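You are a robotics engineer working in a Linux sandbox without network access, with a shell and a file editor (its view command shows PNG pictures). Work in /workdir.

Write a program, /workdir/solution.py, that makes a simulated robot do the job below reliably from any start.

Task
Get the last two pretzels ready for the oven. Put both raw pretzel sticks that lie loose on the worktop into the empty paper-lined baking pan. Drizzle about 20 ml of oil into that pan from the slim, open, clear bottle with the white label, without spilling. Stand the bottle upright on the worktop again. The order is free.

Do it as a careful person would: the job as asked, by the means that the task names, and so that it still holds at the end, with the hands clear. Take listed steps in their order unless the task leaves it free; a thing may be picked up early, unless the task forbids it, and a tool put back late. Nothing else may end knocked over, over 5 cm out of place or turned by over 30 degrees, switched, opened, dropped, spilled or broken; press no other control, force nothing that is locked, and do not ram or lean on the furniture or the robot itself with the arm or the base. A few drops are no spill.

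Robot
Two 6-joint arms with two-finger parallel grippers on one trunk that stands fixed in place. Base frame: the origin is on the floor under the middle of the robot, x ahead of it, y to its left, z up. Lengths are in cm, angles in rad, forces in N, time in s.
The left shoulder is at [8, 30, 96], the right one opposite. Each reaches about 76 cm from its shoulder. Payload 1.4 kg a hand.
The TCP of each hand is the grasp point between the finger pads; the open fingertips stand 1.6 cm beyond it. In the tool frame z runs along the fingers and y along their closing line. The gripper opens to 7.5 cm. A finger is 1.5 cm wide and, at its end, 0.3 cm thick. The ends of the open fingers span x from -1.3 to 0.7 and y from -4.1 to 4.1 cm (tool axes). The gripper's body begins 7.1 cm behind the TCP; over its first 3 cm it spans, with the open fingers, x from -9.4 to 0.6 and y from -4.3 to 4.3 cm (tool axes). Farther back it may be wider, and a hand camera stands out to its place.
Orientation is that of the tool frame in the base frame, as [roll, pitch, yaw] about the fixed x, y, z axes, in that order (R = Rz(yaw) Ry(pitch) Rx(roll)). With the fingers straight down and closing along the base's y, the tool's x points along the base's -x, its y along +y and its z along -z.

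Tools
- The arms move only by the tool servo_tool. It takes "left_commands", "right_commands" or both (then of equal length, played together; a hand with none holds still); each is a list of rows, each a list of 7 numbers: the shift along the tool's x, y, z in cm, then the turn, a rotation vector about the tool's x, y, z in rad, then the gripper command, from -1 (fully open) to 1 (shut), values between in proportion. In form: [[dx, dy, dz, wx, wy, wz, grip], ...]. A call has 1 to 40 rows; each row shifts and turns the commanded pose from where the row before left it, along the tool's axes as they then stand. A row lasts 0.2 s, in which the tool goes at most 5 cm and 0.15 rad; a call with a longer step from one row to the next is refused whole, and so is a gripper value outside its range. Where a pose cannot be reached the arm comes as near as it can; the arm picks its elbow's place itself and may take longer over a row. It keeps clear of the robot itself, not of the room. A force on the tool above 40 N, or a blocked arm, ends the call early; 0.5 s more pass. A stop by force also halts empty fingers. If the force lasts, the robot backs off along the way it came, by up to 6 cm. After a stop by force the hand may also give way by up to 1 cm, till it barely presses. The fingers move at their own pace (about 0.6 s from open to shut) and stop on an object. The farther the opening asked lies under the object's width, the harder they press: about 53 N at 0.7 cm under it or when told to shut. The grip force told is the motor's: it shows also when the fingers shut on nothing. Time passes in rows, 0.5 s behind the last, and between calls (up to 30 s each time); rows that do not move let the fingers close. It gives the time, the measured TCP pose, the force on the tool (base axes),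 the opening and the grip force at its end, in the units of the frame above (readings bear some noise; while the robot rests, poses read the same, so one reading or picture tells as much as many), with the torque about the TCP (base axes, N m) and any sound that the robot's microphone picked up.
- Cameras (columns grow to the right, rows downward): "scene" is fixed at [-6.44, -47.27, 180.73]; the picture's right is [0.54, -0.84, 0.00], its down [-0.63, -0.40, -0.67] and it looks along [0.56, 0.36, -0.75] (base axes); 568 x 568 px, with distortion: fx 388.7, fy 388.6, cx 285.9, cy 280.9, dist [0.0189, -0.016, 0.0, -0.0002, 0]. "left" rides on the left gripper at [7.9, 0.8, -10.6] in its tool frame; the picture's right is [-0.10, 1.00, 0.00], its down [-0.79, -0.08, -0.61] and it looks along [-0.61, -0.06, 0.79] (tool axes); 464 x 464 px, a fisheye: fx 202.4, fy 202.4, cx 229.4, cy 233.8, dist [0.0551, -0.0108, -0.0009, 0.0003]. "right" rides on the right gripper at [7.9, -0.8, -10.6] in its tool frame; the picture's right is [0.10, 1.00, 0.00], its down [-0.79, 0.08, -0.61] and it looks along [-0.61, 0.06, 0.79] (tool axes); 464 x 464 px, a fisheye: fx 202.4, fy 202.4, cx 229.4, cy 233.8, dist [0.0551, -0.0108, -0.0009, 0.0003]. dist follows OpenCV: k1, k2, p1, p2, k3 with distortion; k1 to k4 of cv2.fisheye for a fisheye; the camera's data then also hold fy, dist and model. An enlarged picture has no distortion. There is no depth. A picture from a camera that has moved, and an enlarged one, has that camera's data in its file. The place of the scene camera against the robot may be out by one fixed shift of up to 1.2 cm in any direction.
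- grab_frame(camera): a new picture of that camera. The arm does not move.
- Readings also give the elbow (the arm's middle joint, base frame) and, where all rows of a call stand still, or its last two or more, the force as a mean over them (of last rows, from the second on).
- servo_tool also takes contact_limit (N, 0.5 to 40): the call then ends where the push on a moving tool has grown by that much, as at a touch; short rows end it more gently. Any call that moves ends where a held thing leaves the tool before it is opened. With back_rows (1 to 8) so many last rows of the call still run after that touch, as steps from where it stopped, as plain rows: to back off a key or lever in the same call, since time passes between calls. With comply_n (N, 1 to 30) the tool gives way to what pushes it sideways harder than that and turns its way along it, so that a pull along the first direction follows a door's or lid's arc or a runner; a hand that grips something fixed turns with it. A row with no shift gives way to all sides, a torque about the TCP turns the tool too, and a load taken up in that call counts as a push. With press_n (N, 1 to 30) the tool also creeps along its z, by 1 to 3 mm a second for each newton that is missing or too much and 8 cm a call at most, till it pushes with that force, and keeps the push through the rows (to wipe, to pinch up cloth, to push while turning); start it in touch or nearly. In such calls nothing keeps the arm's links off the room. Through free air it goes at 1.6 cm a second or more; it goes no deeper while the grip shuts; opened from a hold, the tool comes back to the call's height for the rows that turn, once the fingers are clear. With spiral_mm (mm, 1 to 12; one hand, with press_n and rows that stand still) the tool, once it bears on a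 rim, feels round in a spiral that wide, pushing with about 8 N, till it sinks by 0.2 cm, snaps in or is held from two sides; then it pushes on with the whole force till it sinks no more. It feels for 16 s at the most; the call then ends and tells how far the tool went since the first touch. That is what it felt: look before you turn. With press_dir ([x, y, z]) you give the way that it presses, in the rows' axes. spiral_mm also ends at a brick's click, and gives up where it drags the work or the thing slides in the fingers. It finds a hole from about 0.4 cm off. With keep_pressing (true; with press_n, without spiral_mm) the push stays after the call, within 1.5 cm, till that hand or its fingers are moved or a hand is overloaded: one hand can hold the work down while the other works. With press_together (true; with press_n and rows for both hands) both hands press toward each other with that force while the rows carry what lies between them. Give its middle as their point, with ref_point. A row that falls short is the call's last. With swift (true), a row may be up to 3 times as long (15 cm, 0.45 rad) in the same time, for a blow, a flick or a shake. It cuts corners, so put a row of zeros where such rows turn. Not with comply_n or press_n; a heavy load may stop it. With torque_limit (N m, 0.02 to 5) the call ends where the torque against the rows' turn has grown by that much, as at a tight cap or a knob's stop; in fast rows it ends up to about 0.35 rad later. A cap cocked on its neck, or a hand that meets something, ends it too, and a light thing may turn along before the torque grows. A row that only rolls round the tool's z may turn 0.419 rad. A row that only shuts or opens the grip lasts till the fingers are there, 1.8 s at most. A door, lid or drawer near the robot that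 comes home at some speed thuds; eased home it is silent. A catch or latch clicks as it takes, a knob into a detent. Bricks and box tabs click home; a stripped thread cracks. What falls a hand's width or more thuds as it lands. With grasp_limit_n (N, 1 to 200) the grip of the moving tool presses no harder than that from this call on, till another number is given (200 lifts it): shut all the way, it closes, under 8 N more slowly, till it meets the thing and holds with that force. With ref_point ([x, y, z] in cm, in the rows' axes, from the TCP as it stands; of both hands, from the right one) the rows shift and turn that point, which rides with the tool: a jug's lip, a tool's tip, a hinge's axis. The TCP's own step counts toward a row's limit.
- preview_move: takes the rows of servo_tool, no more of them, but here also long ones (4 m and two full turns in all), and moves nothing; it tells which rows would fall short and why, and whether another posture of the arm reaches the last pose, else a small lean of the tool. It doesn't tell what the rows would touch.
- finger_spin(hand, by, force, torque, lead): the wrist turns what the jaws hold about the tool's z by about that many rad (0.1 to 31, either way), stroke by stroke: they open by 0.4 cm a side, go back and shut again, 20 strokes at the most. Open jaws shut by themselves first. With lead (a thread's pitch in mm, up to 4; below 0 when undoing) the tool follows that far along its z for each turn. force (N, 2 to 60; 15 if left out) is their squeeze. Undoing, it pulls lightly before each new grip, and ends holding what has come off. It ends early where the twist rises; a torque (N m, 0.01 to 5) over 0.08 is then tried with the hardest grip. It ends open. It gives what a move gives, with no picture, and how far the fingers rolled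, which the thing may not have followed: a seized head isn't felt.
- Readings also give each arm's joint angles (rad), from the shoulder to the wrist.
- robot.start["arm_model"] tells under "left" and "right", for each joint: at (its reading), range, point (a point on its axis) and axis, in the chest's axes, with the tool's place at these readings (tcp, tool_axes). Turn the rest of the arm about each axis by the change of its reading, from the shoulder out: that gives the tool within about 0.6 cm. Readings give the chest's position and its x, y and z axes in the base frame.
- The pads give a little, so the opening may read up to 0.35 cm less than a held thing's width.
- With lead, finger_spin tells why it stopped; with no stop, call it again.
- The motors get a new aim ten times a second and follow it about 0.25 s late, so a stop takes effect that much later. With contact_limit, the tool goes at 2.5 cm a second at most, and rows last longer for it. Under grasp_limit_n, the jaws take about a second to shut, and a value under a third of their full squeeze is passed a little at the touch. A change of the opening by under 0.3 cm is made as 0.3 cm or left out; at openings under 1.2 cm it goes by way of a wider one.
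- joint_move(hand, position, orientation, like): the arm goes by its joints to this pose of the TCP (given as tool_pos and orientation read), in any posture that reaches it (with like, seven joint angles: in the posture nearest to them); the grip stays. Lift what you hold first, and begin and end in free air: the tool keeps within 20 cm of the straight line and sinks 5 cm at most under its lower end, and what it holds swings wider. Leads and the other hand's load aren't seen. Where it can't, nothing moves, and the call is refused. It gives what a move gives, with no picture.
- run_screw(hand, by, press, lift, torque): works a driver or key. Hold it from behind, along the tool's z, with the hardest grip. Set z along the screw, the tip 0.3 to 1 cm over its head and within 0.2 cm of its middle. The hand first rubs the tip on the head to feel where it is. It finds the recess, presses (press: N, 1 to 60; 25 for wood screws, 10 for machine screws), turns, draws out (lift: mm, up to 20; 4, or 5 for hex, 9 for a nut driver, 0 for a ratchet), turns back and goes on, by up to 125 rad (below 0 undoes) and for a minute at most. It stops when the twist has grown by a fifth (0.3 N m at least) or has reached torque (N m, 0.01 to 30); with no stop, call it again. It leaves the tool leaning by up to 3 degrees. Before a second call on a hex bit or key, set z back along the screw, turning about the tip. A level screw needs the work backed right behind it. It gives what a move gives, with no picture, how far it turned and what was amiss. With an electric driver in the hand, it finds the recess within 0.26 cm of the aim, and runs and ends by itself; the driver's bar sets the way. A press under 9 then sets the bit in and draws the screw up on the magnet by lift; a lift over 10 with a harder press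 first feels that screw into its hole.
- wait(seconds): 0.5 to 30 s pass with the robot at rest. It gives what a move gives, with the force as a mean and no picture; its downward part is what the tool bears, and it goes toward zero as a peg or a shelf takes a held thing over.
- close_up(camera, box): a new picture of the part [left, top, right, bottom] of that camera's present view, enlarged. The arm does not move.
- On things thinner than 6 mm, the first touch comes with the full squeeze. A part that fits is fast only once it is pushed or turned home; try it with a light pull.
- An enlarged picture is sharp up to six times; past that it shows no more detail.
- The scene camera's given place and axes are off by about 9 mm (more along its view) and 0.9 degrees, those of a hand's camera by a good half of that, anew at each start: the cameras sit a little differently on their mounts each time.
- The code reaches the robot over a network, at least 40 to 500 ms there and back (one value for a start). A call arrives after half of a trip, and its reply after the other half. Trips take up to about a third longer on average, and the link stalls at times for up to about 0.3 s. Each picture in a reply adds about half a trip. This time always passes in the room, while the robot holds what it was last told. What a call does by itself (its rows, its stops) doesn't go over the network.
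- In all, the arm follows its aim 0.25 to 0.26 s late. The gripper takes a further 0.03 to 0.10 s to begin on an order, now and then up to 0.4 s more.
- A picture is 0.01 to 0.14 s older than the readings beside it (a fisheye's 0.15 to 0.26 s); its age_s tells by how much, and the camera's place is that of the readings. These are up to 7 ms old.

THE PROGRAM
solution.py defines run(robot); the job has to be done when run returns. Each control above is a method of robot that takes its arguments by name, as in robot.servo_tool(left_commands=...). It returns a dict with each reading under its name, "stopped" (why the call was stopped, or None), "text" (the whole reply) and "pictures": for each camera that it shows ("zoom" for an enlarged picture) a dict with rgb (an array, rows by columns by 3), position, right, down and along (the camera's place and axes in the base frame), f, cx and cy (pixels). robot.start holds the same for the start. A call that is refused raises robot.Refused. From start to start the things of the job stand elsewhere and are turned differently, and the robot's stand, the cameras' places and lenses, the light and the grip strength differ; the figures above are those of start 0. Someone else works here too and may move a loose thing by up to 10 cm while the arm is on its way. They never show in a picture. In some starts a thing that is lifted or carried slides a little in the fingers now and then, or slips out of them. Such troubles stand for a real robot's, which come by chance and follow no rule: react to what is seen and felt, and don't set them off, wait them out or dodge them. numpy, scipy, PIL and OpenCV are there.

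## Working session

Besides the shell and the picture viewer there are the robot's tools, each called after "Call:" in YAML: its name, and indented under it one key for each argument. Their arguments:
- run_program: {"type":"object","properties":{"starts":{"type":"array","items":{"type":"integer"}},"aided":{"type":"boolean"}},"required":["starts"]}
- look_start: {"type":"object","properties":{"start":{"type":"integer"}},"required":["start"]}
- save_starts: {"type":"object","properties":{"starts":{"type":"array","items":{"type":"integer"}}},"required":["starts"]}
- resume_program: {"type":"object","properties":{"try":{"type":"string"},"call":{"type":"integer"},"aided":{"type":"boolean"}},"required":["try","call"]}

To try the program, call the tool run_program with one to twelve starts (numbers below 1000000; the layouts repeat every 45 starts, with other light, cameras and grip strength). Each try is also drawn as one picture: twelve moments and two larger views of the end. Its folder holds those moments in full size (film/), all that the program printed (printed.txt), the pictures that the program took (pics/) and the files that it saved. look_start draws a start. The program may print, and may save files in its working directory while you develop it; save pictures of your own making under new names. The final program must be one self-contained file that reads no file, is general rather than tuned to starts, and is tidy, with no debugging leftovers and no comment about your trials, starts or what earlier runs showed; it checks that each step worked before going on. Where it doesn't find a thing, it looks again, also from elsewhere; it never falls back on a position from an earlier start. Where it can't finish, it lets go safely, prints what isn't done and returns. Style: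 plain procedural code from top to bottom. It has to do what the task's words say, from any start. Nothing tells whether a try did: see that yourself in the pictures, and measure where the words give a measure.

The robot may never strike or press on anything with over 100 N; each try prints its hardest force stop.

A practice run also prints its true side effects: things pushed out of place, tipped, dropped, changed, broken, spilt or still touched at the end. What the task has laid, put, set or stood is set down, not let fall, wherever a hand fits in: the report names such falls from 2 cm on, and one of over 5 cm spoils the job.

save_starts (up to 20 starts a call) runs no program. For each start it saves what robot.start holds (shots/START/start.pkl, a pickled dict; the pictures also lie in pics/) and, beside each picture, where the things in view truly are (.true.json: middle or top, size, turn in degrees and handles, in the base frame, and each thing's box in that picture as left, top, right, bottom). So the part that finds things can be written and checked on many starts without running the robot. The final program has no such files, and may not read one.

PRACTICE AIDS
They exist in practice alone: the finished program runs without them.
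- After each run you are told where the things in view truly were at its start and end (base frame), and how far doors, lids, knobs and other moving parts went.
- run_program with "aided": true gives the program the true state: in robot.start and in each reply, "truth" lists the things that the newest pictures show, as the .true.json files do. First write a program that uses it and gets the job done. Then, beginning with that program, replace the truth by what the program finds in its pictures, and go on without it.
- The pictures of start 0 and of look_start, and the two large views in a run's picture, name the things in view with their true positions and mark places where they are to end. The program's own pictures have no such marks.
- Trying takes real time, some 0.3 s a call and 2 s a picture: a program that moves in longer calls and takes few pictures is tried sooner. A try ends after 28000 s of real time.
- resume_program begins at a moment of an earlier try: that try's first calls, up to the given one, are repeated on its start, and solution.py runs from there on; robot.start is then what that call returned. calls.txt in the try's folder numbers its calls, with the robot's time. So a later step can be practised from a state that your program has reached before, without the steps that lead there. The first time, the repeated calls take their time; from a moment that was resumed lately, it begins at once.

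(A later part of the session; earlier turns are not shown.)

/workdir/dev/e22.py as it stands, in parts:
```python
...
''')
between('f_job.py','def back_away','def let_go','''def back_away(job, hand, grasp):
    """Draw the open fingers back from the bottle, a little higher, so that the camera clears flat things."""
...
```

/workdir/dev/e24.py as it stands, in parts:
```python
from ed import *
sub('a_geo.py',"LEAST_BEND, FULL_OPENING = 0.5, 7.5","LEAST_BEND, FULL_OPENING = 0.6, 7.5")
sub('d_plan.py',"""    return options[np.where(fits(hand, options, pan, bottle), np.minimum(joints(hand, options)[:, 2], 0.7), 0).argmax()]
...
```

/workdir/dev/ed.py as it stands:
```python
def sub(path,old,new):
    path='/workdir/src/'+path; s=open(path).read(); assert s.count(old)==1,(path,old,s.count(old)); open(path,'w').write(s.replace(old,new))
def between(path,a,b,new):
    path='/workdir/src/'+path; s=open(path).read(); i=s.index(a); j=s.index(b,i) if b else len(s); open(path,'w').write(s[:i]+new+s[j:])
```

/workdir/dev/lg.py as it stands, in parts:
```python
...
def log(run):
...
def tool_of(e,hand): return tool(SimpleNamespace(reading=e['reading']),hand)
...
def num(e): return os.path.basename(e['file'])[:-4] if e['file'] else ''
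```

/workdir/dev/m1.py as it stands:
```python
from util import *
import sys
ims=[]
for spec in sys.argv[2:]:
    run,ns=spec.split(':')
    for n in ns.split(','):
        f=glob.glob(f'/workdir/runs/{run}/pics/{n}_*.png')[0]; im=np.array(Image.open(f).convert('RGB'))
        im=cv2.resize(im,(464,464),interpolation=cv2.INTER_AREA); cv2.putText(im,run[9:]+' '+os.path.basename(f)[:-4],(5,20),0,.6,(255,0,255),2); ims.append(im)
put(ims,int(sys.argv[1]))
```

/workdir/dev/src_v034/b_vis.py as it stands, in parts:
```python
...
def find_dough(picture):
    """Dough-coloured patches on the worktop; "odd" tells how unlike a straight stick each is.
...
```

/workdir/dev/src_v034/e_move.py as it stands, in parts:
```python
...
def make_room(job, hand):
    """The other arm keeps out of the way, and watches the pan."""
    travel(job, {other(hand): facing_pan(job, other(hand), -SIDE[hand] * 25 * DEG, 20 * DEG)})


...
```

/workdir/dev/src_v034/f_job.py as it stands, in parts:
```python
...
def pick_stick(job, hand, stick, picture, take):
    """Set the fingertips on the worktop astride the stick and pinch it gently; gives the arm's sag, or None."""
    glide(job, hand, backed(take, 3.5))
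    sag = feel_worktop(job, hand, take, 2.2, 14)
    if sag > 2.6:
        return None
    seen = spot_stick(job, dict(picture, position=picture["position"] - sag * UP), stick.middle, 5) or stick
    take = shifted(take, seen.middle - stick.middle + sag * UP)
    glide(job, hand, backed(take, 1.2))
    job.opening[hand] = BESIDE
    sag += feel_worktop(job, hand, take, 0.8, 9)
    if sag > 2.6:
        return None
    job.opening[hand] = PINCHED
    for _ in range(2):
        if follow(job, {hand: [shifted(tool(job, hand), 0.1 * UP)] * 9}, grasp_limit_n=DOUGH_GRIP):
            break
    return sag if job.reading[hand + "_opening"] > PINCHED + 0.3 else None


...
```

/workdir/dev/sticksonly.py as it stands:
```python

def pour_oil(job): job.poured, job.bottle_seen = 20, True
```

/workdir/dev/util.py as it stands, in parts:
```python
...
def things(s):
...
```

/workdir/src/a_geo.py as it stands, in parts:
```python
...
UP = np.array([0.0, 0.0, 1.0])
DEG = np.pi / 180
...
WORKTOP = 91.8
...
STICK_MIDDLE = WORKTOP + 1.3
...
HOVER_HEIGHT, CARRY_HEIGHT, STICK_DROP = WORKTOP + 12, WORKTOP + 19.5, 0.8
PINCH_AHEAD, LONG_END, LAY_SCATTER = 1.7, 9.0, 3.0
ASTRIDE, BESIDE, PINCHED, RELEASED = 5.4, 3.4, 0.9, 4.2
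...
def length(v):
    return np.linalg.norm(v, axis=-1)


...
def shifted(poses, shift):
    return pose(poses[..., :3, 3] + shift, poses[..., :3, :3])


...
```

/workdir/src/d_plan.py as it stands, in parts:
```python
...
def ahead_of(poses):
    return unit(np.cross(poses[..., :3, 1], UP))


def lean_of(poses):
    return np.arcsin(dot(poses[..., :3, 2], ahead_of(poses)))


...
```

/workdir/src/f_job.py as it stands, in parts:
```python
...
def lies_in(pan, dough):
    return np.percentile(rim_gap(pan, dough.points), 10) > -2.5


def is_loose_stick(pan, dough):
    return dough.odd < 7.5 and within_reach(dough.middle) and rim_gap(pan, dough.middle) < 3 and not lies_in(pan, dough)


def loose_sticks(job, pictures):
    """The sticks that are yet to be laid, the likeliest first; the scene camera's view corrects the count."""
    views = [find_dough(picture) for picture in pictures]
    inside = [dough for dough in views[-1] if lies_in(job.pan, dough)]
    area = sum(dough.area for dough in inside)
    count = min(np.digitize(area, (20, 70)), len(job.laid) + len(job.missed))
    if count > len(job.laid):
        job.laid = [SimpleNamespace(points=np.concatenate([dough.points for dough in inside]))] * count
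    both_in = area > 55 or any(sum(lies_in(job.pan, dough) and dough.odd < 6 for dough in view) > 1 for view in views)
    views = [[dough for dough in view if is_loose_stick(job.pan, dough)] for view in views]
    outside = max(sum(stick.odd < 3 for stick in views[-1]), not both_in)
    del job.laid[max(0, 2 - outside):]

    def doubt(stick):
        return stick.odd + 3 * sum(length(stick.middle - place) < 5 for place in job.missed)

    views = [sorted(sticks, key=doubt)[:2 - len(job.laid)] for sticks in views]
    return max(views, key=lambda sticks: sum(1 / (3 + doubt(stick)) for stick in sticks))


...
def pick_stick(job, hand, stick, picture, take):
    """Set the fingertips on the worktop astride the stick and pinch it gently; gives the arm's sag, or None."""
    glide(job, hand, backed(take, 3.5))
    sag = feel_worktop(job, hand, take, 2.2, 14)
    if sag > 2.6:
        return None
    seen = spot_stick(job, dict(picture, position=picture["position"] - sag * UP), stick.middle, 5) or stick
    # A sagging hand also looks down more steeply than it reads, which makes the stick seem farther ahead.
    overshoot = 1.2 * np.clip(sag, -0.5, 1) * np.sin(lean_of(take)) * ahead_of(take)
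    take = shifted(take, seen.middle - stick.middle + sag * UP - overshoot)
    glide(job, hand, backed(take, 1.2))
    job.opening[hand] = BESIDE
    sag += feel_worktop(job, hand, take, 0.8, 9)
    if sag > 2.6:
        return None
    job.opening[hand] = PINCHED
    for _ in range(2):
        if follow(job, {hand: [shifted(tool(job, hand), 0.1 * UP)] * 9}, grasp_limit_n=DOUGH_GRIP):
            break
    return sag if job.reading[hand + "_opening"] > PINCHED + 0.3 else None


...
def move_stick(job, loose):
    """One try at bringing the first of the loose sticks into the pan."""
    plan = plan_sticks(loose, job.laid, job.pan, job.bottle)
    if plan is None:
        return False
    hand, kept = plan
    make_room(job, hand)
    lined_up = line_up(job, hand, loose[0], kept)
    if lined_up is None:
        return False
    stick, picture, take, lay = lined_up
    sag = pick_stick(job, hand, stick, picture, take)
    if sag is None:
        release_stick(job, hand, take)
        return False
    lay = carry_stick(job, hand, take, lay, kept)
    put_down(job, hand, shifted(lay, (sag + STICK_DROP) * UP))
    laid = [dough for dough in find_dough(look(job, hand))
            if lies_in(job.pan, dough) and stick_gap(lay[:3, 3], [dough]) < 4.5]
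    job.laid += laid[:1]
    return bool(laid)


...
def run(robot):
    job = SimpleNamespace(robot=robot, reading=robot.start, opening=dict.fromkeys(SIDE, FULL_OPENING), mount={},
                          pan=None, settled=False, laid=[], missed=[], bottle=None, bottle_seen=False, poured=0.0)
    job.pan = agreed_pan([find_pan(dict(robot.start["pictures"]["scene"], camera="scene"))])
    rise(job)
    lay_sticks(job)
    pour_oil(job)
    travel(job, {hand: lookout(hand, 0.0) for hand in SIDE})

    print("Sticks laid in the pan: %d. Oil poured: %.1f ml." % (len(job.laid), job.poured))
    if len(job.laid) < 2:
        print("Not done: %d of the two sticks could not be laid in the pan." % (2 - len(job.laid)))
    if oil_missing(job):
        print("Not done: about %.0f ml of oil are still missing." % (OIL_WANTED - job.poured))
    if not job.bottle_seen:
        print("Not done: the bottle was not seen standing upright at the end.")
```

```bash
cd /workdir/dev && cat > z5.py <<'E'
from lg import *
L=log(sys.argv[1]); lo,hi=int(sys.argv[2]),int(sys.argv[3])
pan=[e for e in L if e['f']=='survey'][-1]['a'][0].pan
for e in L:
    if lo<=e['n']<=hi and e['f']=='find_dough':
        print(e['n'],num(e),[b for b in e['by']][-1],[(d.middle[:2].round(1).tolist(),int(d.area),round(float(d.odd),1),bool(lies_in(pan,d)),bool(is_loose_stick(pan,d))) for d in e['r']])
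    if lo<=e['n']<=hi and e['f'] in('move_stick',): print('move',e['r'],len(e['a'][0].laid),len(e['a'][0].missed))
E
python3 z5.py 036_start83 60 78 | cut -c1-260; python3 m1.py 3 036_start83:$(ls ../runs/036_start83/pics | grep png | sed -n '22,24p' | cut -c1-3 | paste -sd,)
```

```text
61 080_left move_stick [([54.6, -5.0], 42, 2.2, True, False), ([91.2, -10.0], 11, 66.1, False, False)]
move True 2 0
65 082_right loose_sticks [([36.4, -0.3], 8, 15.2, True, False), ([36.9, -8.6], 15, 11.3, True, False), ([53.0, -47.8], 17, 17.5, False, False), ([83.1, -5.7], 48, 38.4, False, False), ([80.5, 0.0], 14, 275.4, False, False), ([87.0, 19.2], 79, 11.5, False, Fal
65 084_left loose_sticks [([35.4, 0.3], 16, 6.4, True, False), ([35.7, -6.6], 11, 14.6, True, False), ([43.3, -25.8], 16, 15.2, False, False), ([52.0, -2.0], 26, 3.9, True, False), ([87.8, 17.0], 62, 2.6, False, False)]
65 085_scene loose_sticks [([36.6, -4.4], 32, 0.9, True, False), ([56.1, -7.0], 13, 11.8, True, False), ([65.2, -30.1], 11, 54.1, False, False), ([77.7, 21.8], 40, 13.2, False, False), ([77.2, -0.2], 20, 39.8, False, False), ([86.1, 16.8], 13, 10.7, False, Fal
69 087_right loose_sticks [([37.9, -7.8], 24, 8.1, True, False), ([52.4, -1.1], 26, 10.7, True, False), ([54.4, -44.1], 21, 18.1, False, False), ([86.9, -3.9], 48, 27.2, False, False), ([81.5, 16.7], 12, 18.8, False, False), ([87.1, 3.1], 16, 131.1, False, Fal
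69 088_left loose_sticks [([36.4, -2.4], 48, 2.3, True, False), ([44.1, -27.3], 23, 13.2, False, False), ([52.9, -2.7], 34, 2.9, True, False), ([89.2, 16.8], 53, 5.1, False, False)]
69 089_scene loose_sticks [([36.6, -4.4], 33, 0.7, True, False), ([56.0, -7.0], 13, 11.6, True, False), ([64.9, -30.2], 9, 54.8, False, False), ([77.8, 21.7], 40, 12.2, False, False), ([77.2, -0.3], 19, 38.8, False, False), ([86.2, 16.8], 11, 13.1, False, Fals
73 091_right loose_sticks [([35.6, -1.9], 8, 16.6, True, False), ([35.7, -9.3], 8, 16.5, True, False), ([76.2, -2.2], 28, 404.8, False, False), ([80.4, -7.1], 41, 45.2, False, False), ([83.4, 16.2], 62, 13.7, False, False), ([92.9, 9.5], 10, 27.0, False, False
73 092_left loose_sticks [([40.0, -19.2], 8, 17.3, False, False), ([51.0, -1.2], 33, 1.1, True, False), ([86.1, 16.8], 61, 3.5, False, False), ([83.6, 32.9], 31, 13.4, False, False)]
73 093_scene loose_sticks [([36.6, -4.4], 32, 0.8, True, False), ([56.1, -7.0], 13, 11.8, True, False), ([65.1, -30.1], 11, 53.8, False, False), ([77.8, 21.7], 40, 12.7, False, False), ([77.2, -0.1], 19, 39.0, False, False), ([85.9, 17.1], 12, 11.2, False, Fal
77 095_right loose_sticks [([56.1, -42.3], 8, 27.0, False, False), ([89.2, -2.6], 34, 42.2, False, False), ([86.6, 20.2], 13, 15.2, False, False), ([92.0, 5.6], 14, 106.3, False, False), ([93.9, 25.8], 11, 10.1, False, False)]
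77 096_left loose_sticks [([36.6, -2.9], 51, 3.4, True, False), ([44.7, -28.1], 24, 13.3, False, False), ([53.4, -3.2], 38, 3.9, True, False), ([89.6, 16.8], 50, 5.6, False, False), ([93.8, -81.2], 17, 547.7, False, False)]
77 097_scene loose_sticks [([36.6, -4.4], 32, 0.8, True, False), ([56.0, -7.0], 14, 11.6, True, False), ([64.9, -30.2], 8, 55.2, False, False), ([77.8, 21.7], 40, 12.1, False, False), ([77.2, -0.2], 20, 38.7, False, False), ([86.3, 16.9], 9, 13.6, False, False
```

View /tmp/m.png

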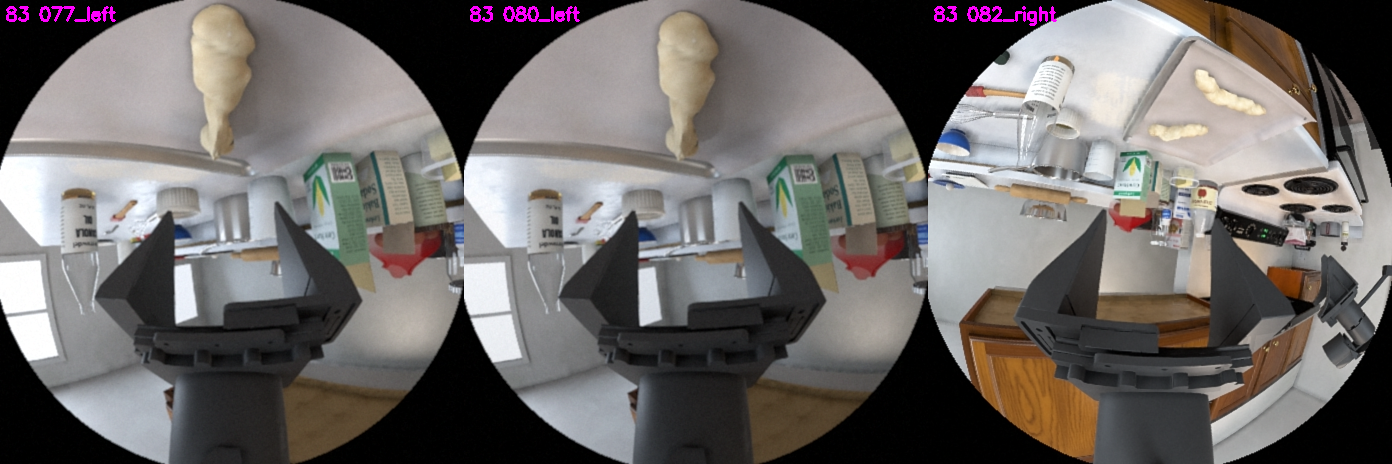

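```bash
cd /workdir/dev && cat > z6.py <<'E'
from lg import *
for d in sorted(glob.glob('/workdir/runs/03[1-9]*/log.pkl'),key=lambda d:(int(d.split('/')[-2].split('start')[-1]),d)):
    run=d.split('/')[-2]; s=int(run.split('start')[-1])
    if s%45 not in (6,29): continue
    L=log(run); st0=things(s%45)['sticks']
    for i,e in enumerate(L):
        if e['f']=='pick_stick':
            hand=e['a'][1]; T=tool_of(e,hand); ah=ahead_of(T)
            j=int(np.argmin([length(np.array(t['centre'])-T[:3,3]) for t in st0])); c=np.array(st0[j]['centre'])
            p=T[:3,3]+T[:3,2]*(STICK_MIDDLE+ (e['r'] or 0)-T[2,3])/T[2,2]
            ops=[x['r'][hand+'_opening'] for x in L[i:i+14] if x['f']=='order' and 'ferry' in x['by']]
            print(run[:3],s,hand[0],'s%d'%j,'g%.1f side%.1f c%.0f l%.0f z%.1f'%((p-c)@ah,(p-c)@np.cross(UP,ah),np.arcsin(T[2,1])/DEG,lean_of(T)/DEG,T[2,3]-WORKTOP),'pinch',e['reading'][hand+'_opening'],e['reading'][hand+'_gripper_force'],ops)
E
python3 z6.py | cut -c1-140
```

```text
031 141 l s0 g0.8 side0.8 c0 l36 z2.1 pinch 2.18 3.5 [1.79]
032 141 r s0 g-0.3 side-1.5 c-27 l36 z1.7 pinch 2.18 1.3 [1.4]
032 141 l s1 g0.9 side0.8 c15 l36 z2.6 pinch 2.18 1.7 [1.44]
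036 141 r s0 g1.2 side-2.0 c-28 l37 z1.8 pinch 2.03 2.2 [1.25]
036 141 l s1 g1.7 side0.8 c15 l42 z2.5 pinch 2.11 2.8 [1.33, 0.9, 0.9]
031 164 r s0 g0.9 side-0.8 c-33 l36 z2.5 pinch 1.9 2.6 [1.16]
031 164 l s1 g0.5 side0.8 c12 l42 z1.5 pinch 2.45 1.8 [1.36]
035 164 r s0 g1.4 side-0.9 c-34 l36 z2.3 pinch 1.9 2.3 [1.16]
035 164 l s1 g0.3 side0.4 c13 l30 z1.7 pinch 2.18 2.1 [1.46]
036 164 l s1 g0.8 side0.7 c13 l36 z1.6 pinch 2.11 2.6 [1.73, 1.39]
036 164 r s0 g1.6 side-0.9 c-34 l36 z2.4 pinch 1.87 1.1 [1.16, 1.19, 0.82]
032 209 r s0 g1.1 side-1.1 c-27 l36 z2.2 pinch 2.17 2.1 [1.42]
032 209 l s1 g0.2 side0.6 c12 l42 z1.6 pinch 2.27 1.8 [1.2, 1.18]
033 231 l s1 g1.1 side0.5 c17 l36 z2.6 pinch 2.11 2.6 [1.35]
033 231 r s0 g-0.4 side-1.3 c-31 l36 z1.7 pinch 2.07 1.6 [1.46]
033 254 r s0 g0.3 side-0.8 c-33 l36 z2.3 pinch 2.07 2.3 [1.35]
033 254 l s1 g1.3 side0.8 c16 l42 z1.5 pinch 2.1 2.7 [1.38]
035 254 r s0 g0.7 side-1.1 c-33 l36 z2.3 pinch 2.16 1.5 [1.44]
035 254 l s1 g2.0 side0.6 c19 l36 z1.6 pinch 2.1 3.1 [1.32]
036 254 r s0 g1.7 side-1.1 c-33 l36 z2.4 pinch 1.8 1.8 [1.05]
036 254 l s1 g2.2 side0.6 c19 l36 z1.7 pinch 2.1 2.3 [0.9, 0.9]
035 321 r s0 g1.4 side-1.6 c-31 l37 z1.9 pinch 1.88 1.7 [0.82, 0.82]
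035 321 l s1 g0.8 side0.8 c15 l43 z2.5 pinch 2.28 2.0 [1.54, 1.54]
035 321 r s1 g4.2 side-6.5 c33 l-0 z1.4 pinch 1.88 3.4 [1.5]
036 321 l s1 g1.5 side0.4 c18 l35 z2.8 pinch 2.17 1.6 [1.43, 1.41]
036 321 r s0 g1.3 side-1.8 c-31 l37 z1.8 pinch 1.91 2.1 [0.9, 0.9]
035 344 r s0 g1.5 side-1.3 c-30 l36 z2.2 pinch 2.08 1.4 [1.27]
035 344 l s1 g1.3 side0.7 c16 l43 z1.5 pinch 2.08 2.2 [1.35, 1.35]
```

```bash
cd /workdir/dev && python3 - <<'E'
from ed import *
sub('f_job.py','''    # A sagging hand also looks down more steeply than it reads, which makes the stick seem farther ahead.
    overshoot = 1.2 * np.clip(sag, -0.5, 1) * np.sin(lean_of(take)) * ahead_of(take)
    take = shifted(take, seen.middle - stick.middle + sag * UP - overshoot)
''','''    take = shifted(take, seen.middle - stick.middle + sag * UP)
''')
sub('a_geo.py','PINCH_AHEAD, LONG_END, LAY_SCATTER = 1.7, 9.0, 3.0','PINCH_AHEAD, LONG_END, LAY_SCATTER = 1.0, 8.8, 3.0')
between('f_job.py','def loose_sticks(','    views = [[dough for dough in view if is_loose_stick','''def loose_sticks(job, pictures):
    """The sticks that are yet to be laid, the likeliest first; what is seen in the pan corrects the count."""
    views = [find_dough(picture) for picture in pictures]
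    inside = [[dough for dough in view if lies_in(job.pan, dough)] for view in views]
    pairs = [view for view in inside if sum(dough.odd < 6 for dough in view) > 1]
    area = sum(dough.area for dough in inside[-1])
    count = min(2 if pairs else np.digitize(area, (20, 70)), job.tries)
    if count > len(job.laid):
        points = np.concatenate([dough.points for dough in (pairs or inside)[-1]])
        job.laid = [SimpleNamespace(points=points)] * count
''')
sub('f_job.py','not both_in)','area < 55 and not pairs)')
sub('f_job.py','''    hand, kept = plan
    make_room(job, hand)
    lined_up''','''    hand, kept = plan
    job.tries += 1
    make_room(job, hand)
    lined_up''')
sub('f_job.py','''pan=None, settled=False, laid=[], missed=[], bottle=None, bottle_seen=False, poured=0.0)''','''pan=None, settled=False, tries=0, laid=[], missed=[], bottle=None, bottle_seen=False,
                          poured=0.0)''')
E
grep -n "def loose_sticks" -A24 ../src/f_job.py; cd .. ; ./mk.sh dev/sticksonly.py; python3 dev/unused.py
```

```text
82:def loose_sticks(job, pictures):
83-    """The sticks that are yet to be laid, the likeliest first; what is seen in the pan corrects the count."""
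84-    views = [find_dough(picture) for picture in pictures]
85-    inside = [[dough for dough in view if lies_in(job.pan, dough)] for view in views]
86-    pairs = [view for view in inside if sum(dough.odd < 6 for dough in view) > 1]
87-    area = sum(dough.area for dough in inside[-1])
88-    count = min(2 if pairs else np.digitize(area, (20, 70)), job.tries)
89-    if count > len(job.laid):
90-        points = np.concatenate([dough.points for dough in (pairs or inside)[-1]])
91-        job.laid = [SimpleNamespace(points=points)] * count
92-    views = [[dough for dough in view if is_loose_stick(job.pan, dough)] for view in views]
93-    outside = max(sum(stick.odd < 3 for stick in views[-1]), area < 55 and not pairs)
94-    del job.laid[max(0, 2 - outside):]
95-
96-    def doubt(stick):
97-        return stick.odd + 3 * sum(length(stick.middle - place) < 5 for place in job.missed)
98-
99-    views = [sorted(sticks, key=doubt)[:2 - len(job.laid)] for sticks in views]
100-    return max(views, key=lambda sticks: sum(1 / (3 + doubt(stick)) for stick in sticks))
101-
102-
103-def sight_bottle(job, picture, near):
104-    """Foot and axis of the bottle that stands near this place, confirmed in an enlarged picture; or None."""
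105-    best, bar = None, 0.45
106-    for foot, axis, _ in find_bottles(picture, near)[:3]:
1654 solution.py
unused top ['run']
dups []
long []
```

Call:
run_program:
  starts: [120,108,180,254,164,321,141,231,77,86,81,83]
  aided: true

```text
start 120: the program ran to its end; ended at 123 s after 76 calls; force stops 0; side effects: none; picture: runs/037_start120/film.png
truly, at the start (base frame, cm): pretzel stick middle [49.2, 5.9, 92.8]; baking pan middle [55.5, -24.9, 92.7], turned 90.0 degrees; pretzel stick middle [58.7, 3.7, 92.9]; oil bottle middle [47.6, -49.6, 102.1], turned -139.0 degrees; worktop top [74.0, -74.0, 91.8], turned -90.0 degrees; gap cover strip middle [65.1, 20.2, 91.2], turned -90.0 degrees; parchment sheet middle [54.9, -25.5, 92.7], its own corners [[75.2, -38.8, 93.9], [75.0, -12.1, 93.9], [34.9, -12.0, 94.0], [34.7, -38.7, 94.6]], 99% lying open; oil bottle cap middle [57.0, -65.0, 92.5], turned -90.0 degrees
truly, at the end (base frame, cm): pretzel stick middle [55.0, -32.4, 93.3]; baking pan middle [55.5, -24.9, 92.7], turned 90.0 degrees; pretzel stick middle [48.7, -20.6, 93.5]; oil bottle middle [47.6, -49.6, 102.1], turned -139.0 degrees; worktop top [74.0, -74.0, 91.8], turned -90.0 degrees; parchment sheet middle [50.3, -25.9, 93.1], its own corners [[69.1, -40.7, 95.4], [72.0, -14.7, 92.4], [32.1, -10.4, 95.6], [28.7, -37.0, 95.1]], 99% lying open; hood light switch middle [58.6, 39.1, 151.4], turned to 10.0 degrees (shut -10.0, open 10.0)
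truly, parts that move: utensil drawer slides from 0 (shut) to 400 (open) mm: 0 at the start, 0 to 0 on the way, 0 at the end; baking soda box flap turns from 0 (shut) to 170 (open) degrees: 84 at the start, 84 to 84 on the way, 84 at the end; right front burner knob turns from 0 (shut) to 290 (open) degrees: 0 at the start, 0 to 0 on the way, 0 at the end; corn starch box flap turns from 0 (shut) to 170 (open) degrees: 100 at the start, 100 to 100 on the way, 100 at the end; cutlery drawer slides from 0 (shut) to 400 (open) mm: 0 at the start, 0 to 0 on the way, 0 at the end; hood light switch turns from -10 (shut) to 10 (open) degrees: 10 at the start, 10 to 10 on the way, 10 at the end
Sticks laid in the pan: 2. Oil poured: 20.0 ml.
real 406 s

start 108: the program ran to its end; ended at 129 s after 74 calls; force stops 0; side effects: none; picture: runs/037_start108/film.png
truly, at the start (base frame, cm): pretzel stick middle [49.2, 5.9, 92.8]; baking pan middle [61.0, -23.0, 92.7], turned -90.0 degrees; pretzel stick middle [58.7, 3.7, 92.9]; oil bottle middle [45.9, -48.6, 102.1], turned 176.0 degrees; parchment sheet middle [61.6, -22.4, 92.7], its own corners [[41.3, -9.1, 94.0], [41.5, -35.8, 93.9], [81.7, -35.9, 94.0], [81.7, -9.1, 94.6]], 99% lying open; gap cover strip middle [65.1, 20.2, 91.2], turned -90.0 degrees; cutlery drawer middle [62.5, -52.2, 77.0], slid to 0.0 (shut 0.0, open 40.0); utensil drawer middle [62.4, -4.4, 77.0], slid to 0.0 (shut 0.0, open 40.0); oven door middle [39.9, 59.6, 57.2], turned to -0.0 degrees (shut 0.0, open 88.0); oil bottle cap middle [57.0, -65.0, 92.5], turned -90.0 degrees
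truly, at the end (base frame, cm): pretzel stick middle [57.9, -19.5, 93.3]; baking pan middle [61.0, -23.0, 92.7], turned -90.0 degrees; pretzel stick middle [56.8, -30.2, 93.5]; oil bottle middle [45.9, -48.6, 102.1], turned 176.0 degrees; worktop top [74.0, -74.0, 91.8], turned -90.0 degrees; parchment sheet middle [58.6, -23.1, 92.9], its own corners [[40.5, -8.1, 95.5], [38.5, -34.7, 96.9], [77.6, -38.1, 93.8], [79.8, -11.4, 93.4]], 97% lying open
truly, parts that move: cutlery drawer slides from 0 (shut) to 400 (open) mm: 0 at the start, 0 to 0 on the way, 0 at the end; utensil drawer slides from 0 (shut) to 400 (open) mm: 0 at the start, 0 to 0 on the way, 0 at the end; oven door turns from 0 (shut) to 88 (open) degrees: -0 at the start, -0 to -0 on the way, -0 at the end; corn starch box flap turns from 0 (shut) to 170 (open) degrees: 100 at the start, 100 to 100 on the way, 100 at the end; baking soda box flap turns from 0 (shut) to 170 (open) degrees: 84 at the start, 84 to 84 on the way, 84 at the end; right front burner knob turns from 0 (shut) to 290 (open) degrees: 0 at the start, 0 to 0 on the way, 0 at the end
Sticks laid in the pan: 2. Oil poured: 20.0 ml.
real 506 s

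start 180: the program ran to its end; ended at 142 s after 70 calls; force stops 0; side effects: none; picture: runs/037_start180/film.png
truly, at the start (base frame, cm): pretzel stick middle [49.2, 5.9, 92.8]; baking pan middle [58.0, -24.7, 92.7], turned 0.0 degrees; pretzel stick middle [58.7, 3.7, 92.9]; oil bottle middle [56.6, -57.0, 102.1], turned 109.0 degrees; parchment sheet middle [57.4, -24.1, 92.7], its own corners [[44.1, -44.4, 94.0], [70.9, -44.1, 93.9], [70.8, -4.0, 94.0], [44.0, -4.0, 94.6]], 99% lying open; gap cover strip middle [65.1, 20.2, 91.2], turned -90.0 degrees; cutlery drawer middle [62.5, -52.2, 77.0], slid to 0.0 (shut 0.0, open 40.0); utensil drawer middle [62.4, -4.4, 77.0], slid to 0.0 (shut 0.0, open 40.0); oil bottle cap middle [57.0, -65.0, 92.5], turned -90.0 degrees; oven door middle [39.9, 59.6, 57.2], turned to -0.0 degrees (shut 0.0, open 88.0)
truly, at the end (base frame, cm): pretzel stick middle [56.6, -19.8, 93.3]; baking pan middle [58.0, -24.7, 92.7], turned 0.0 degrees; pretzel stick middle [59.1, -32.9, 93.5]; oil bottle middle [56.6, -57.0, 102.1], turned 109.0 degrees; worktop top [74.0, -74.0, 91.8], turned -90.0 degrees; parchment sheet middle [54.6, -24.3, 93.1], its own corners [[43.8, -45.5, 95.3], [70.3, -42.8, 92.4], [65.4, -3.1, 94.7], [38.8, -5.9, 95.6]], 97% lying open
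truly, parts that move: cutlery drawer slides from 0 (shut) to 400 (open) mm: 0 at the start, 0 to 0 on the way, 0 at the end; utensil drawer slides from 0 (shut) to 400 (open) mm: 0 at the start, 0 to 0 on the way, 0 at the end; oven door turns from 0 (shut) to 88 (open) degrees: -0 at the start, -0 to -0 on the way, -0 at the end; corn starch box flap turns from 0 (shut) to 170 (open) degrees: 100 at the start, 100 to 100 on the way, 100 at the end; baking soda box flap turns from 0 (shut) to 170 (open) degrees: 84 at the start, 84 to 84 on the way, 84 at the end; right front burner knob turns from 0 (shut) to 290 (open) degrees: 0 at the start, 0 to 0 on the way, 0 at the end
Sticks laid in the pan: 2. Oil poured: 20.0 ml.
real 516 s

start 254: the program ran to its end; ended at 141 s after 70 calls; force stops 0; side effects: none; picture: runs/037_start254/film.png
truly, at the start (base frame, cm): pretzel stick middle [49.2, 15.9, 92.8]; baking pan middle [61.0, -13.0, 92.7], turned -90.0 degrees; pretzel stick middle [58.7, 13.7, 92.9]; oil bottle middle [49.2, -35.0, 102.1], turned -23.0 degrees; worktop top [74.0, -64.0, 91.8], turned -90.0 degrees; gap cover strip middle [65.1, 30.2, 91.2], turned -90.0 degrees; parchment sheet middle [61.6, -12.4, 92.7], its own corners [[41.3, 0.9, 94.0], [41.5, -25.8, 93.9], [81.7, -25.9, 94.0], [81.7, 0.9, 94.6]], 99% lying open; cutlery drawer middle [62.5, -42.2, 77.0], slid to 0.0 (shut 0.0, open 40.0); oil bottle cap middle [57.0, -55.0, 92.5], turned -90.0 degrees; utensil drawer middle [62.4, 5.6, 77.0], slid to 0.0 (shut 0.0, open 40.0)
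truly, at the end (base frame, cm): pretzel stick middle [60.4, -20.9, 93.5]; baking pan middle [61.0, -13.0, 92.7], turned -90.0 degrees; pretzel stick middle [55.3, -6.2, 93.4]; oil bottle middle [49.2, -35.0, 102.1], turned -23.0 degrees; worktop top [74.0, -64.0, 91.8], turned -90.0 degrees
truly, parts that move: cutlery drawer slides from 0 (shut) to 400 (open) mm: 0 at the start, 0 to 0 on the way, 0 at the end; utensil drawer slides from 0 (shut) to 400 (open) mm: 0 at the start, 0 to 0 on the way, 0 at the end; right front burner knob turns from 0 (shut) to 290 (open) degrees: 0 at the start, 0 to 0 on the way, 0 at the end; corn starch box flap turns from 0 (shut) to 170 (open) degrees: 100 at the start, 100 to 100 on the way, 100 at the end; baking soda box flap turns from 0 (shut) to 170 (open) degrees: 84 at the start, 84 to 84 on the way, 84 at the end
Sticks laid in the pan: 2. Oil poured: 20.0 ml.
real 538 s

start 164: the program ran to its end; ended at 158 s after 79 calls; force stops 0; side effects: none; picture: runs/037_start164/film.png
truly, at the start (base frame, cm): pretzel stick middle [49.2, 15.9, 92.8]; baking pan middle [61.0, -13.0, 92.7], turned -90.0 degrees; pretzel stick middle [58.7, 13.7, 92.9]; oil bottle middle [49.2, -35.0, 102.1], turned -23.0 degrees; worktop top [74.0, -64.0, 91.8], turned -90.0 degrees; gap cover strip middle [65.1, 30.2, 91.2], turned -90.0 degrees; parchment sheet middle [61.6, -12.4, 92.7], its own corners [[41.3, 0.9, 94.0], [41.5, -25.8, 93.9], [81.7, -25.9, 94.0], [81.7, 0.9, 94.6]], 99% lying open; cutlery drawer middle [62.5, -42.2, 77.0], slid to 0.0 (shut 0.0, open 40.0); oil bottle cap middle [57.0, -55.0, 92.5], turned -90.0 degrees; utensil drawer middle [62.4, 5.6, 77.0], slid to 0.0 (shut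 0.0, open 40.0)
truly, at the end (base frame, cm): pretzel stick middle [67.8, -15.2, 93.7]; baking pan middle [61.0, -13.0, 92.7], turned -90.0 degrees; pretzel stick middle [53.0, -14.1, 93.5]; oil bottle middle [49.2, -35.0, 102.1], turned -23.0 degrees; worktop top [74.0, -64.0, 91.8], turned -90.0 degrees
truly, parts that move: cutlery drawer slides from 0 (shut) to 400 (open) mm: 0 at the start, 0 to 0 on the way, 0 at the end; utensil drawer slides from 0 (shut) to 400 (open) mm: 0 at the start, 0 to 0 on the way, 0 at the end; baking soda box flap turns from 0 (shut) to 170 (open) degrees: 84 at the start, 84 to 84 on the way, 84 at the end; right front burner knob turns from 0 (shut) to 290 (open) degrees: 0 at the start, 0 to 0 on the way, 0 at the end; corn starch box flap turns from 0 (shut) to 170 (open) degrees: 100 at the start, 100 to 100 on the way, 100 at the end
Sticks laid in the pan: 2. Oil poured: 20.0 ml.
real 469 s

start 321: the program ran to its end; ended at 125 s after 66 calls; force stops 0; side effects: none; picture: runs/037_start321/film.png
truly, at the start (base frame, cm): pretzel stick middle [49.2, 15.9, 92.8]; baking pan middle [61.0, -13.0, 92.7], turned -90.0 degrees; pretzel stick middle [58.7, 13.7, 92.9]; oil bottle middle [44.9, -33.0, 102.1], turned -19.0 degrees; worktop top [74.0, -64.0, 91.8], turned -90.0 degrees; parchment sheet middle [61.6, -12.4, 92.7], its own corners [[41.3, 0.9, 94.0], [41.5, -25.8, 93.9], [81.7, -25.9, 94.0], [81.7, 0.9, 94.6]], 99% lying open; gap cover strip middle [65.1, 30.2, 91.2], turned -90.0 degrees; cutlery drawer middle [62.5, -42.2, 77.0], slid to 0.0 (shut 0.0, open 40.0); utensil drawer middle [62.4, 5.6, 77.0], slid to 0.0 (shut 0.0, open 40.0); oil bottle cap middle [57.0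, -55.0, 92.5], turned -90.0 degrees
truly, at the end (base frame, cm): pretzel stick middle [58.9, -18.2, 93.5]; baking pan middle [61.0, -13.0, 92.7], turned -90.0 degrees; pretzel stick middle [57.2, -4.0, 93.6]; oil bottle middle [44.9, -33.0, 102.1], turned -19.0 degrees; worktop top [74.0, -64.0, 91.8], turned -90.0 degrees
truly, parts that move: cutlery drawer slides from 0 (shut) to 400 (open) mm: 0 at the start, 0 to 0 on the way, 0 at the end; utensil drawer slides from 0 (shut) to 400 (open) mm: 0 at the start, 0 to 0 on the way, 0 at the end; corn starch box flap turns from 0 (shut) to 170 (open) degrees: 100 at the start, 100 to 100 on the way, 100 at the end; baking soda box flap turns from 0 (shut) to 170 (open) degrees: 84 at the start, 84 to 84 on the way, 84 at the end
Sticks laid in the pan: 2. Oil poured: 20.0 ml.
real 466 s

start 141: the program ran to its end; ended at 133 s after 66 calls; force stops 0; side effects: none; picture: runs/037_start141/film.png
truly, at the start (base frame, cm): pretzel stick middle [49.2, 15.9, 92.8]; baking pan middle [61.0, -13.0, 92.7], turned -90.0 degrees; pretzel stick middle [58.7, 13.7, 92.9]; oil bottle middle [44.9, -33.0, 102.1], turned -19.0 degrees; worktop top [74.0, -64.0, 91.8], turned -90.0 degrees; parchment sheet middle [61.6, -12.4, 92.7], its own corners [[41.3, 0.9, 94.0], [41.5, -25.8, 93.9], [81.7, -25.9, 94.0], [81.7, 0.9, 94.6]], 99% lying open; gap cover strip middle [65.1, 30.2, 91.2], turned -90.0 degrees; cutlery drawer middle [62.5, -42.2, 77.0], slid to 0.0 (shut 0.0, open 40.0); oil bottle cap middle [57.0, -55.0, 92.5], turned -90.0 degrees; utensil drawer middle [62.4, 5.6, 77.0], slid to 0.0 (shut 0.0, open 40.0)
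truly, at the end (base frame, cm): pretzel stick middle [60.9, -18.4, 93.6]; baking pan middle [61.0, -13.0, 92.7], turned -90.0 degrees; pretzel stick middle [57.2, -3.7, 93.6]; oil bottle middle [44.9, -33.0, 102.1], turned -19.0 degrees; worktop top [74.0, -64.0, 91.8], turned -90.0 degrees
truly, parts that move: cutlery drawer slides from 0 (shut) to 400 (open) mm: 0 at the start, 0 to 0 on the way, 0 at the end; utensil drawer slides from 0 (shut) to 400 (open) mm: 0 at the start, 0 to 0 on the way, 0 at the end; corn starch box flap turns from 0 (shut) to 170 (open) degrees: 100 at the start, 100 to 100 on the way, 100 at the end; baking soda box flap turns from 0 (shut) to 170 (open) degrees: 84 at the start, 84 to 84 on the way, 84 at the end
Sticks laid in the pan: 2. Oil poured: 20.0 ml.
real 533 s

start 231: the program ran to its end; ended at 113 s after 67 calls; force stops 0; side effects: none; picture: runs/037_start231/film.png
truly, at the start (base frame, cm): pretzel stick middle [49.2, 15.9, 92.8]; baking pan middle [61.0, -13.0, 92.7], turned -90.0 degrees; pretzel stick middle [58.7, 13.7, 92.9]; oil bottle middle [44.9, -33.0, 102.1], turned -19.0 degrees; worktop top [74.0, -64.0, 91.8], turned -90.0 degrees; parchment sheet middle [61.6, -12.4, 92.7], its own corners [[41.3, 0.9, 94.0], [41.5, -25.8, 93.9], [81.7, -25.9, 94.0], [81.7, 0.9, 94.6]], 99% lying open; gap cover strip middle [65.1, 30.2, 91.2], turned -90.0 degrees; cutlery drawer middle [62.5, -42.2, 77.0], slid to 0.0 (shut 0.0, open 40.0); oil bottle cap middle [57.0, -55.0, 92.5], turned -90.0 degrees; utensil drawer middle [62.4, 5.6, 77.0], slid to 0.0 (shut 0.0, open 40.0)
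truly, at the end (base frame, cm): pretzel stick middle [62.0, -22.0, 93.6]; baking pan middle [61.0, -13.0, 92.7], turned -90.0 degrees; pretzel stick middle [55.9, -4.6, 93.6]; oil bottle middle [44.9, -33.0, 102.1], turned -19.0 degrees; worktop top [74.0, -64.0, 91.8], turned -90.0 degrees
truly, parts that move: cutlery drawer slides from 0 (shut) to 400 (open) mm: 0 at the start, 0 to 0 on the way, 0 at the end; utensil drawer slides from 0 (shut) to 400 (open) mm: 0 at the start, 0 to 0 on the way, 0 at the end; baking soda box flap turns from 0 (shut) to 170 (open) degrees: 84 at the start, 84 to 84 on the way, 84 at the end; corn starch box flap turns from 0 (shut) to 170 (open) degrees: 100 at the start, 100 to 100 on the way, 100 at the end
Sticks laid in the pan: 2. Oil poured: 20.0 ml.
real 387 s

start 77: the program ran to its end; ended at 117 s after 70 calls; force stops 0; side effects: none; picture: runs/037_start77/film.png
truly, at the start (base frame, cm): pretzel stick middle [44.2, 10.9, 92.8]; baking pan middle [51.6, -16.9, 92.7], turned 99.0 degrees; pretzel stick middle [53.7, 8.7, 92.9]; oil bottle middle [53.0, -49.4, 102.1], turned 126.0 degrees; worktop top [69.0, -69.0, 91.8], turned -90.0 degrees; gap cover strip middle [60.1, 25.2, 91.2], turned -90.0 degrees; parchment sheet middle [51.1, -17.6, 92.7], its own corners [[73.3, -27.4, 94.0], [68.7, -1.1, 93.9], [29.1, -7.6, 94.0], [33.4, -34.0, 94.6]], 100% lying open; cutlery drawer middle [57.5, -47.2, 77.0], slid to 0.0 (shut 0.0, open 40.0)
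truly, at the end (base frame, cm): pretzel stick middle [53.5, -24.3, 93.4]; baking pan middle [51.6, -16.9, 92.7], turned 99.0 degrees; pretzel stick middle [54.3, -12.5, 93.5]; oil bottle middle [53.0, -49.4, 102.1], turned 126.0 degrees; worktop top [69.0, -69.0, 91.8], turned -90.0 degrees; parchment sheet middle [52.7, -16.3, 92.9], its own corners [[73.7, -28.1, 94.5], [70.7, -1.5, 95.9], [31.4, -4.6, 93.7], [33.9, -31.3, 94.3]], 99% lying open; gap cover strip middle [60.1, 25.2, 91.2], turned -90.0 degrees; hood light switch middle [53.6, 44.1, 151.4], turned to 10.0 degrees (shut -10.0, open 10.0)
truly, parts that move: cutlery drawer slides from 0 (shut) to 400 (open) mm: 0 at the start, 0 to 0 on the way, 0 at the end; hood light switch turns from -10 (shut) to 10 (open) degrees: 10 at the start, 10 to 10 on the way, 10 at the end; utensil drawer slides from 0 (shut) to 400 (open) mm: 0 at the start, 0 to 0 on the way, 0 at the end; corn starch box flap turns from 0 (shut) to 170 (open) degrees: 100 at the start, 100 to 100 on the way, 100 at the end; baking soda box flap turns from 0 (shut) to 170 (open) degrees: 84 at the start, 84 to 84 on the way, 84 at the end
Sticks laid in the pan: 2. Oil poured: 20.0 ml.
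real 434 s

start 86: the program ran to its end; ended at 118 s after 67 calls; force stops 0; side effects: none; picture: runs/037_start86/film.png
truly, at the start (base frame, cm): pretzel stick middle [39.2, 25.9, 92.8]; baking pan middle [51.0, -3.0, 92.7], turned -90.0 degrees; pretzel stick middle [48.7, 23.7, 92.9]; oil bottle middle [51.2, -30.7, 102.1], turned 5.0 degrees; oil bottle cap middle [47.0, -45.0, 92.5], turned -90.0 degrees; gap cover strip middle [55.1, 40.2, 91.2], turned -90.0 degrees; utensil drawer middle [52.4, 15.6, 77.0], slid to 0.0 (shut 0.0, open 40.0); pastry brush middle [60.0, -47.0, 92.4], turned -86.0 degrees; parchment sheet middle [51.6, -2.4, 92.7], its own corners [[31.3, 10.9, 94.0], [31.5, -15.8, 93.9], [71.7, -15.9, 94.0], [71.7, 10.9, 94.6]], 99% lying open; cutlery drawer middle [52.5, -32.2, 77.0], slid to 0.0 (shut 0.0, open 40.0)
truly, at the end (base frame, cm): pretzel stick middle [41.0, -5.2, 93.4]; baking pan middle [51.0, -3.0, 92.7], turned -90.0 degrees; pretzel stick middle [57.1, -0.4, 93.4]; oil bottle middle [51.2, -30.7, 102.1], turned 5.0 degrees; worktop top [64.0, -54.0, 91.8], turned -90.0 degrees; oil bottle cap middle [47.0, -45.0, 92.5], turned -90.0 degrees; gap cover strip middle [55.1, 40.2, 91.2], turned -90.0 degrees
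truly, parts that move: utensil drawer slides from 0 (shut) to 400 (open) mm: 0 at the start, 0 to 0 on the way, 0 at the end; cutlery drawer slides from 0 (shut) to 400 (open) mm: 0 at the start, 0 to 0 on the way, 0 at the end; corn starch box flap turns from 0 (shut) to 170 (open) degrees: 100 at the start, 100 to 100 on the way, 100 at the end; baking soda box flap turns from 0 (shut) to 170 (open) degrees: 84 at the start, 84 to 84 on the way, 84 at the end; right front burner knob turns from 0 (shut) to 290 (open) degrees: 0 at the start, 0 to 0 on the way, 0 at the end
Sticks laid in the pan: 2. Oil poured: 20.0 ml.
real 453 s

start 81: the program ran to its end; ended at 112 s after 70 calls; force stops 0; side effects: none; picture: runs/037_start81/film.png
truly, at the start (base frame, cm): pretzel stick middle [44.2, 20.9, 92.8]; baking pan middle [50.6, -13.9, 92.7], turned -89.0 degrees; pretzel stick middle [53.7, 18.7, 92.9]; oil bottle middle [54.7, -39.9, 102.1], turned -102.0 degrees; worktop top [69.0, -59.0, 91.8], turned -90.0 degrees; oil bottle cap middle [52.0, -50.0, 92.5], turned -90.0 degrees; cutlery drawer middle [57.5, -37.2, 77.0], slid to 0.0 (shut 0.0, open 40.0); gap cover strip middle [60.1, 35.2, 91.2], turned -90.0 degrees; parchment sheet middle [51.2, -13.4, 92.7], its own corners [[30.4, -0.7, 93.9], [31.6, -27.4, 93.9], [71.7, -26.2, 94.1], [71.0, 0.6, 94.5]], 100% lying open; utensil drawer middle [57.4, 10.6, 77.0], slid to 0.0 (shut 0.0, open 40.0); pastry brush middle [65.0, -52.0, 92.4], turned -86.0 degrees; ramekin middle [71.0, -35.0, 94.1], turned -90.0 degrees
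truly, at the end (base frame, cm): pretzel stick middle [50.0, -14.3, 93.4]; baking pan middle [50.6, -13.9, 92.7], turned -89.0 degrees; pretzel stick middle [42.3, -15.2, 93.6]; oil bottle middle [54.7, -39.9, 102.1], turned -102.0 degrees; worktop top [69.0, -59.0, 91.8], turned -90.0 degrees; parchment sheet middle [50.6, -13.8, 92.7], its own corners [[30.1, -0.9, 94.2], [30.7, -27.6, 94.0], [71.1, -26.8, 93.7], [70.4, -0.1, 94.4]], 99% lying open; oil bottle cap middle [52.0, -50.0, 92.5], turned -90.0 degrees; gap cover strip middle [60.1, 35.2, 91.2], turned -90.0 degrees
truly, parts that move: cutlery drawer slides from 0 (shut) to 400 (open) mm: 0 at the start, 0 to 0 on the way, 0 at the end; utensil drawer slides from 0 (shut) to 400 (open) mm: 0 at the start, 0 to 0 on the way, 0 at the end; corn starch box flap turns from 0 (shut) to 170 (open) degrees: 100 at the start, 100 to 100 on the way, 100 at the end; baking soda box flap turns from 0 (shut) to 170 (open) degrees: 84 at the start, 84 to 84 on the way, 84 at the end; right front burner knob turns from 0 (shut) to 290 (open) degrees: 0 at the start, 0 to 0 on the way, 0 at the end
Sticks laid in the pan: 2. Oil poured: 20.0 ml.
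real 391 s

start 83: the program ran to its end; ended at 143 s after 67 calls; force stops 0; side effects: none; picture: runs/037_start83/film.png
truly, at the start (base frame, cm): pretzel stick middle [39.2, 25.9, 92.8]; baking pan middle [47.1, -2.2, 92.7], turned -83.0 degrees; pretzel stick middle [48.7, 23.7, 92.9]; oil bottle middle [47.3, -33.8, 102.1], turned 156.0 degrees; worktop top [64.0, -54.0, 91.8], turned -90.0 degrees; oil bottle cap middle [47.0, -45.0, 92.5], turned -90.0 degrees; gap cover strip middle [55.1, 40.2, 91.2], turned -90.0 degrees; utensil drawer middle [52.4, 15.6, 77.0], slid to 0.0 (shut 0.0, open 40.0); parchment sheet middle [47.6, -1.6, 92.7], its own corners [[25.7, 9.0, 94.1], [29.5, -17.4, 93.9], [69.2, -12.3, 94.0], [65.9, 14.2, 94.6]], 100% lying open; pastry brush middle [60.0, -47.0, 92.4], turned -86.0 degrees; cutlery drawer middle [52.5, -32.2, 77.0], slid to 0.0 (shut 0.0, open 40.0)
truly, at the end (base frame, cm): pretzel stick middle [35.1, -5.0, 93.3]; baking pan middle [47.1, -2.2, 92.7], turned -83.0 degrees; pretzel stick middle [50.8, -3.3, 93.8]; oil bottle middle [47.3, -33.8, 102.1], turned 156.0 degrees; worktop top [64.0, -54.0, 91.8], turned -90.0 degrees; oil bottle cap middle [47.0, -45.0, 92.5], turned -90.0 degrees; gap cover strip middle [55.1, 40.2, 91.2], turned -90.0 degrees; parchment sheet middle [46.1, -1.9, 92.7], its own corners [[24.9, 8.9, 95.1], [28.4, -17.6, 94.9], [67.7, -12.7, 93.9], [64.6, 13.9, 94.0]], 99% lying open
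truly, parts that move: utensil drawer slides from 0 (shut) to 400 (open) mm: 0 at the start, 0 to 0 on the way, 0 at the end; cutlery drawer slides from 0 (shut) to 400 (open) mm: 0 at the start, 0 to 0 on the way, 0 at the end; baking soda box flap turns from 0 (shut) to 170 (open) degrees: 84 at the start, 84 to 84 on the way, 84 at the end; corn starch box flap turns from 0 (shut) to 170 (open) degrees: 100 at the start, 100 to 100 on the way, 100 at the end
Sticks laid in the pan: 2. Oil poured: 20.0 ml.
real 480 s
```

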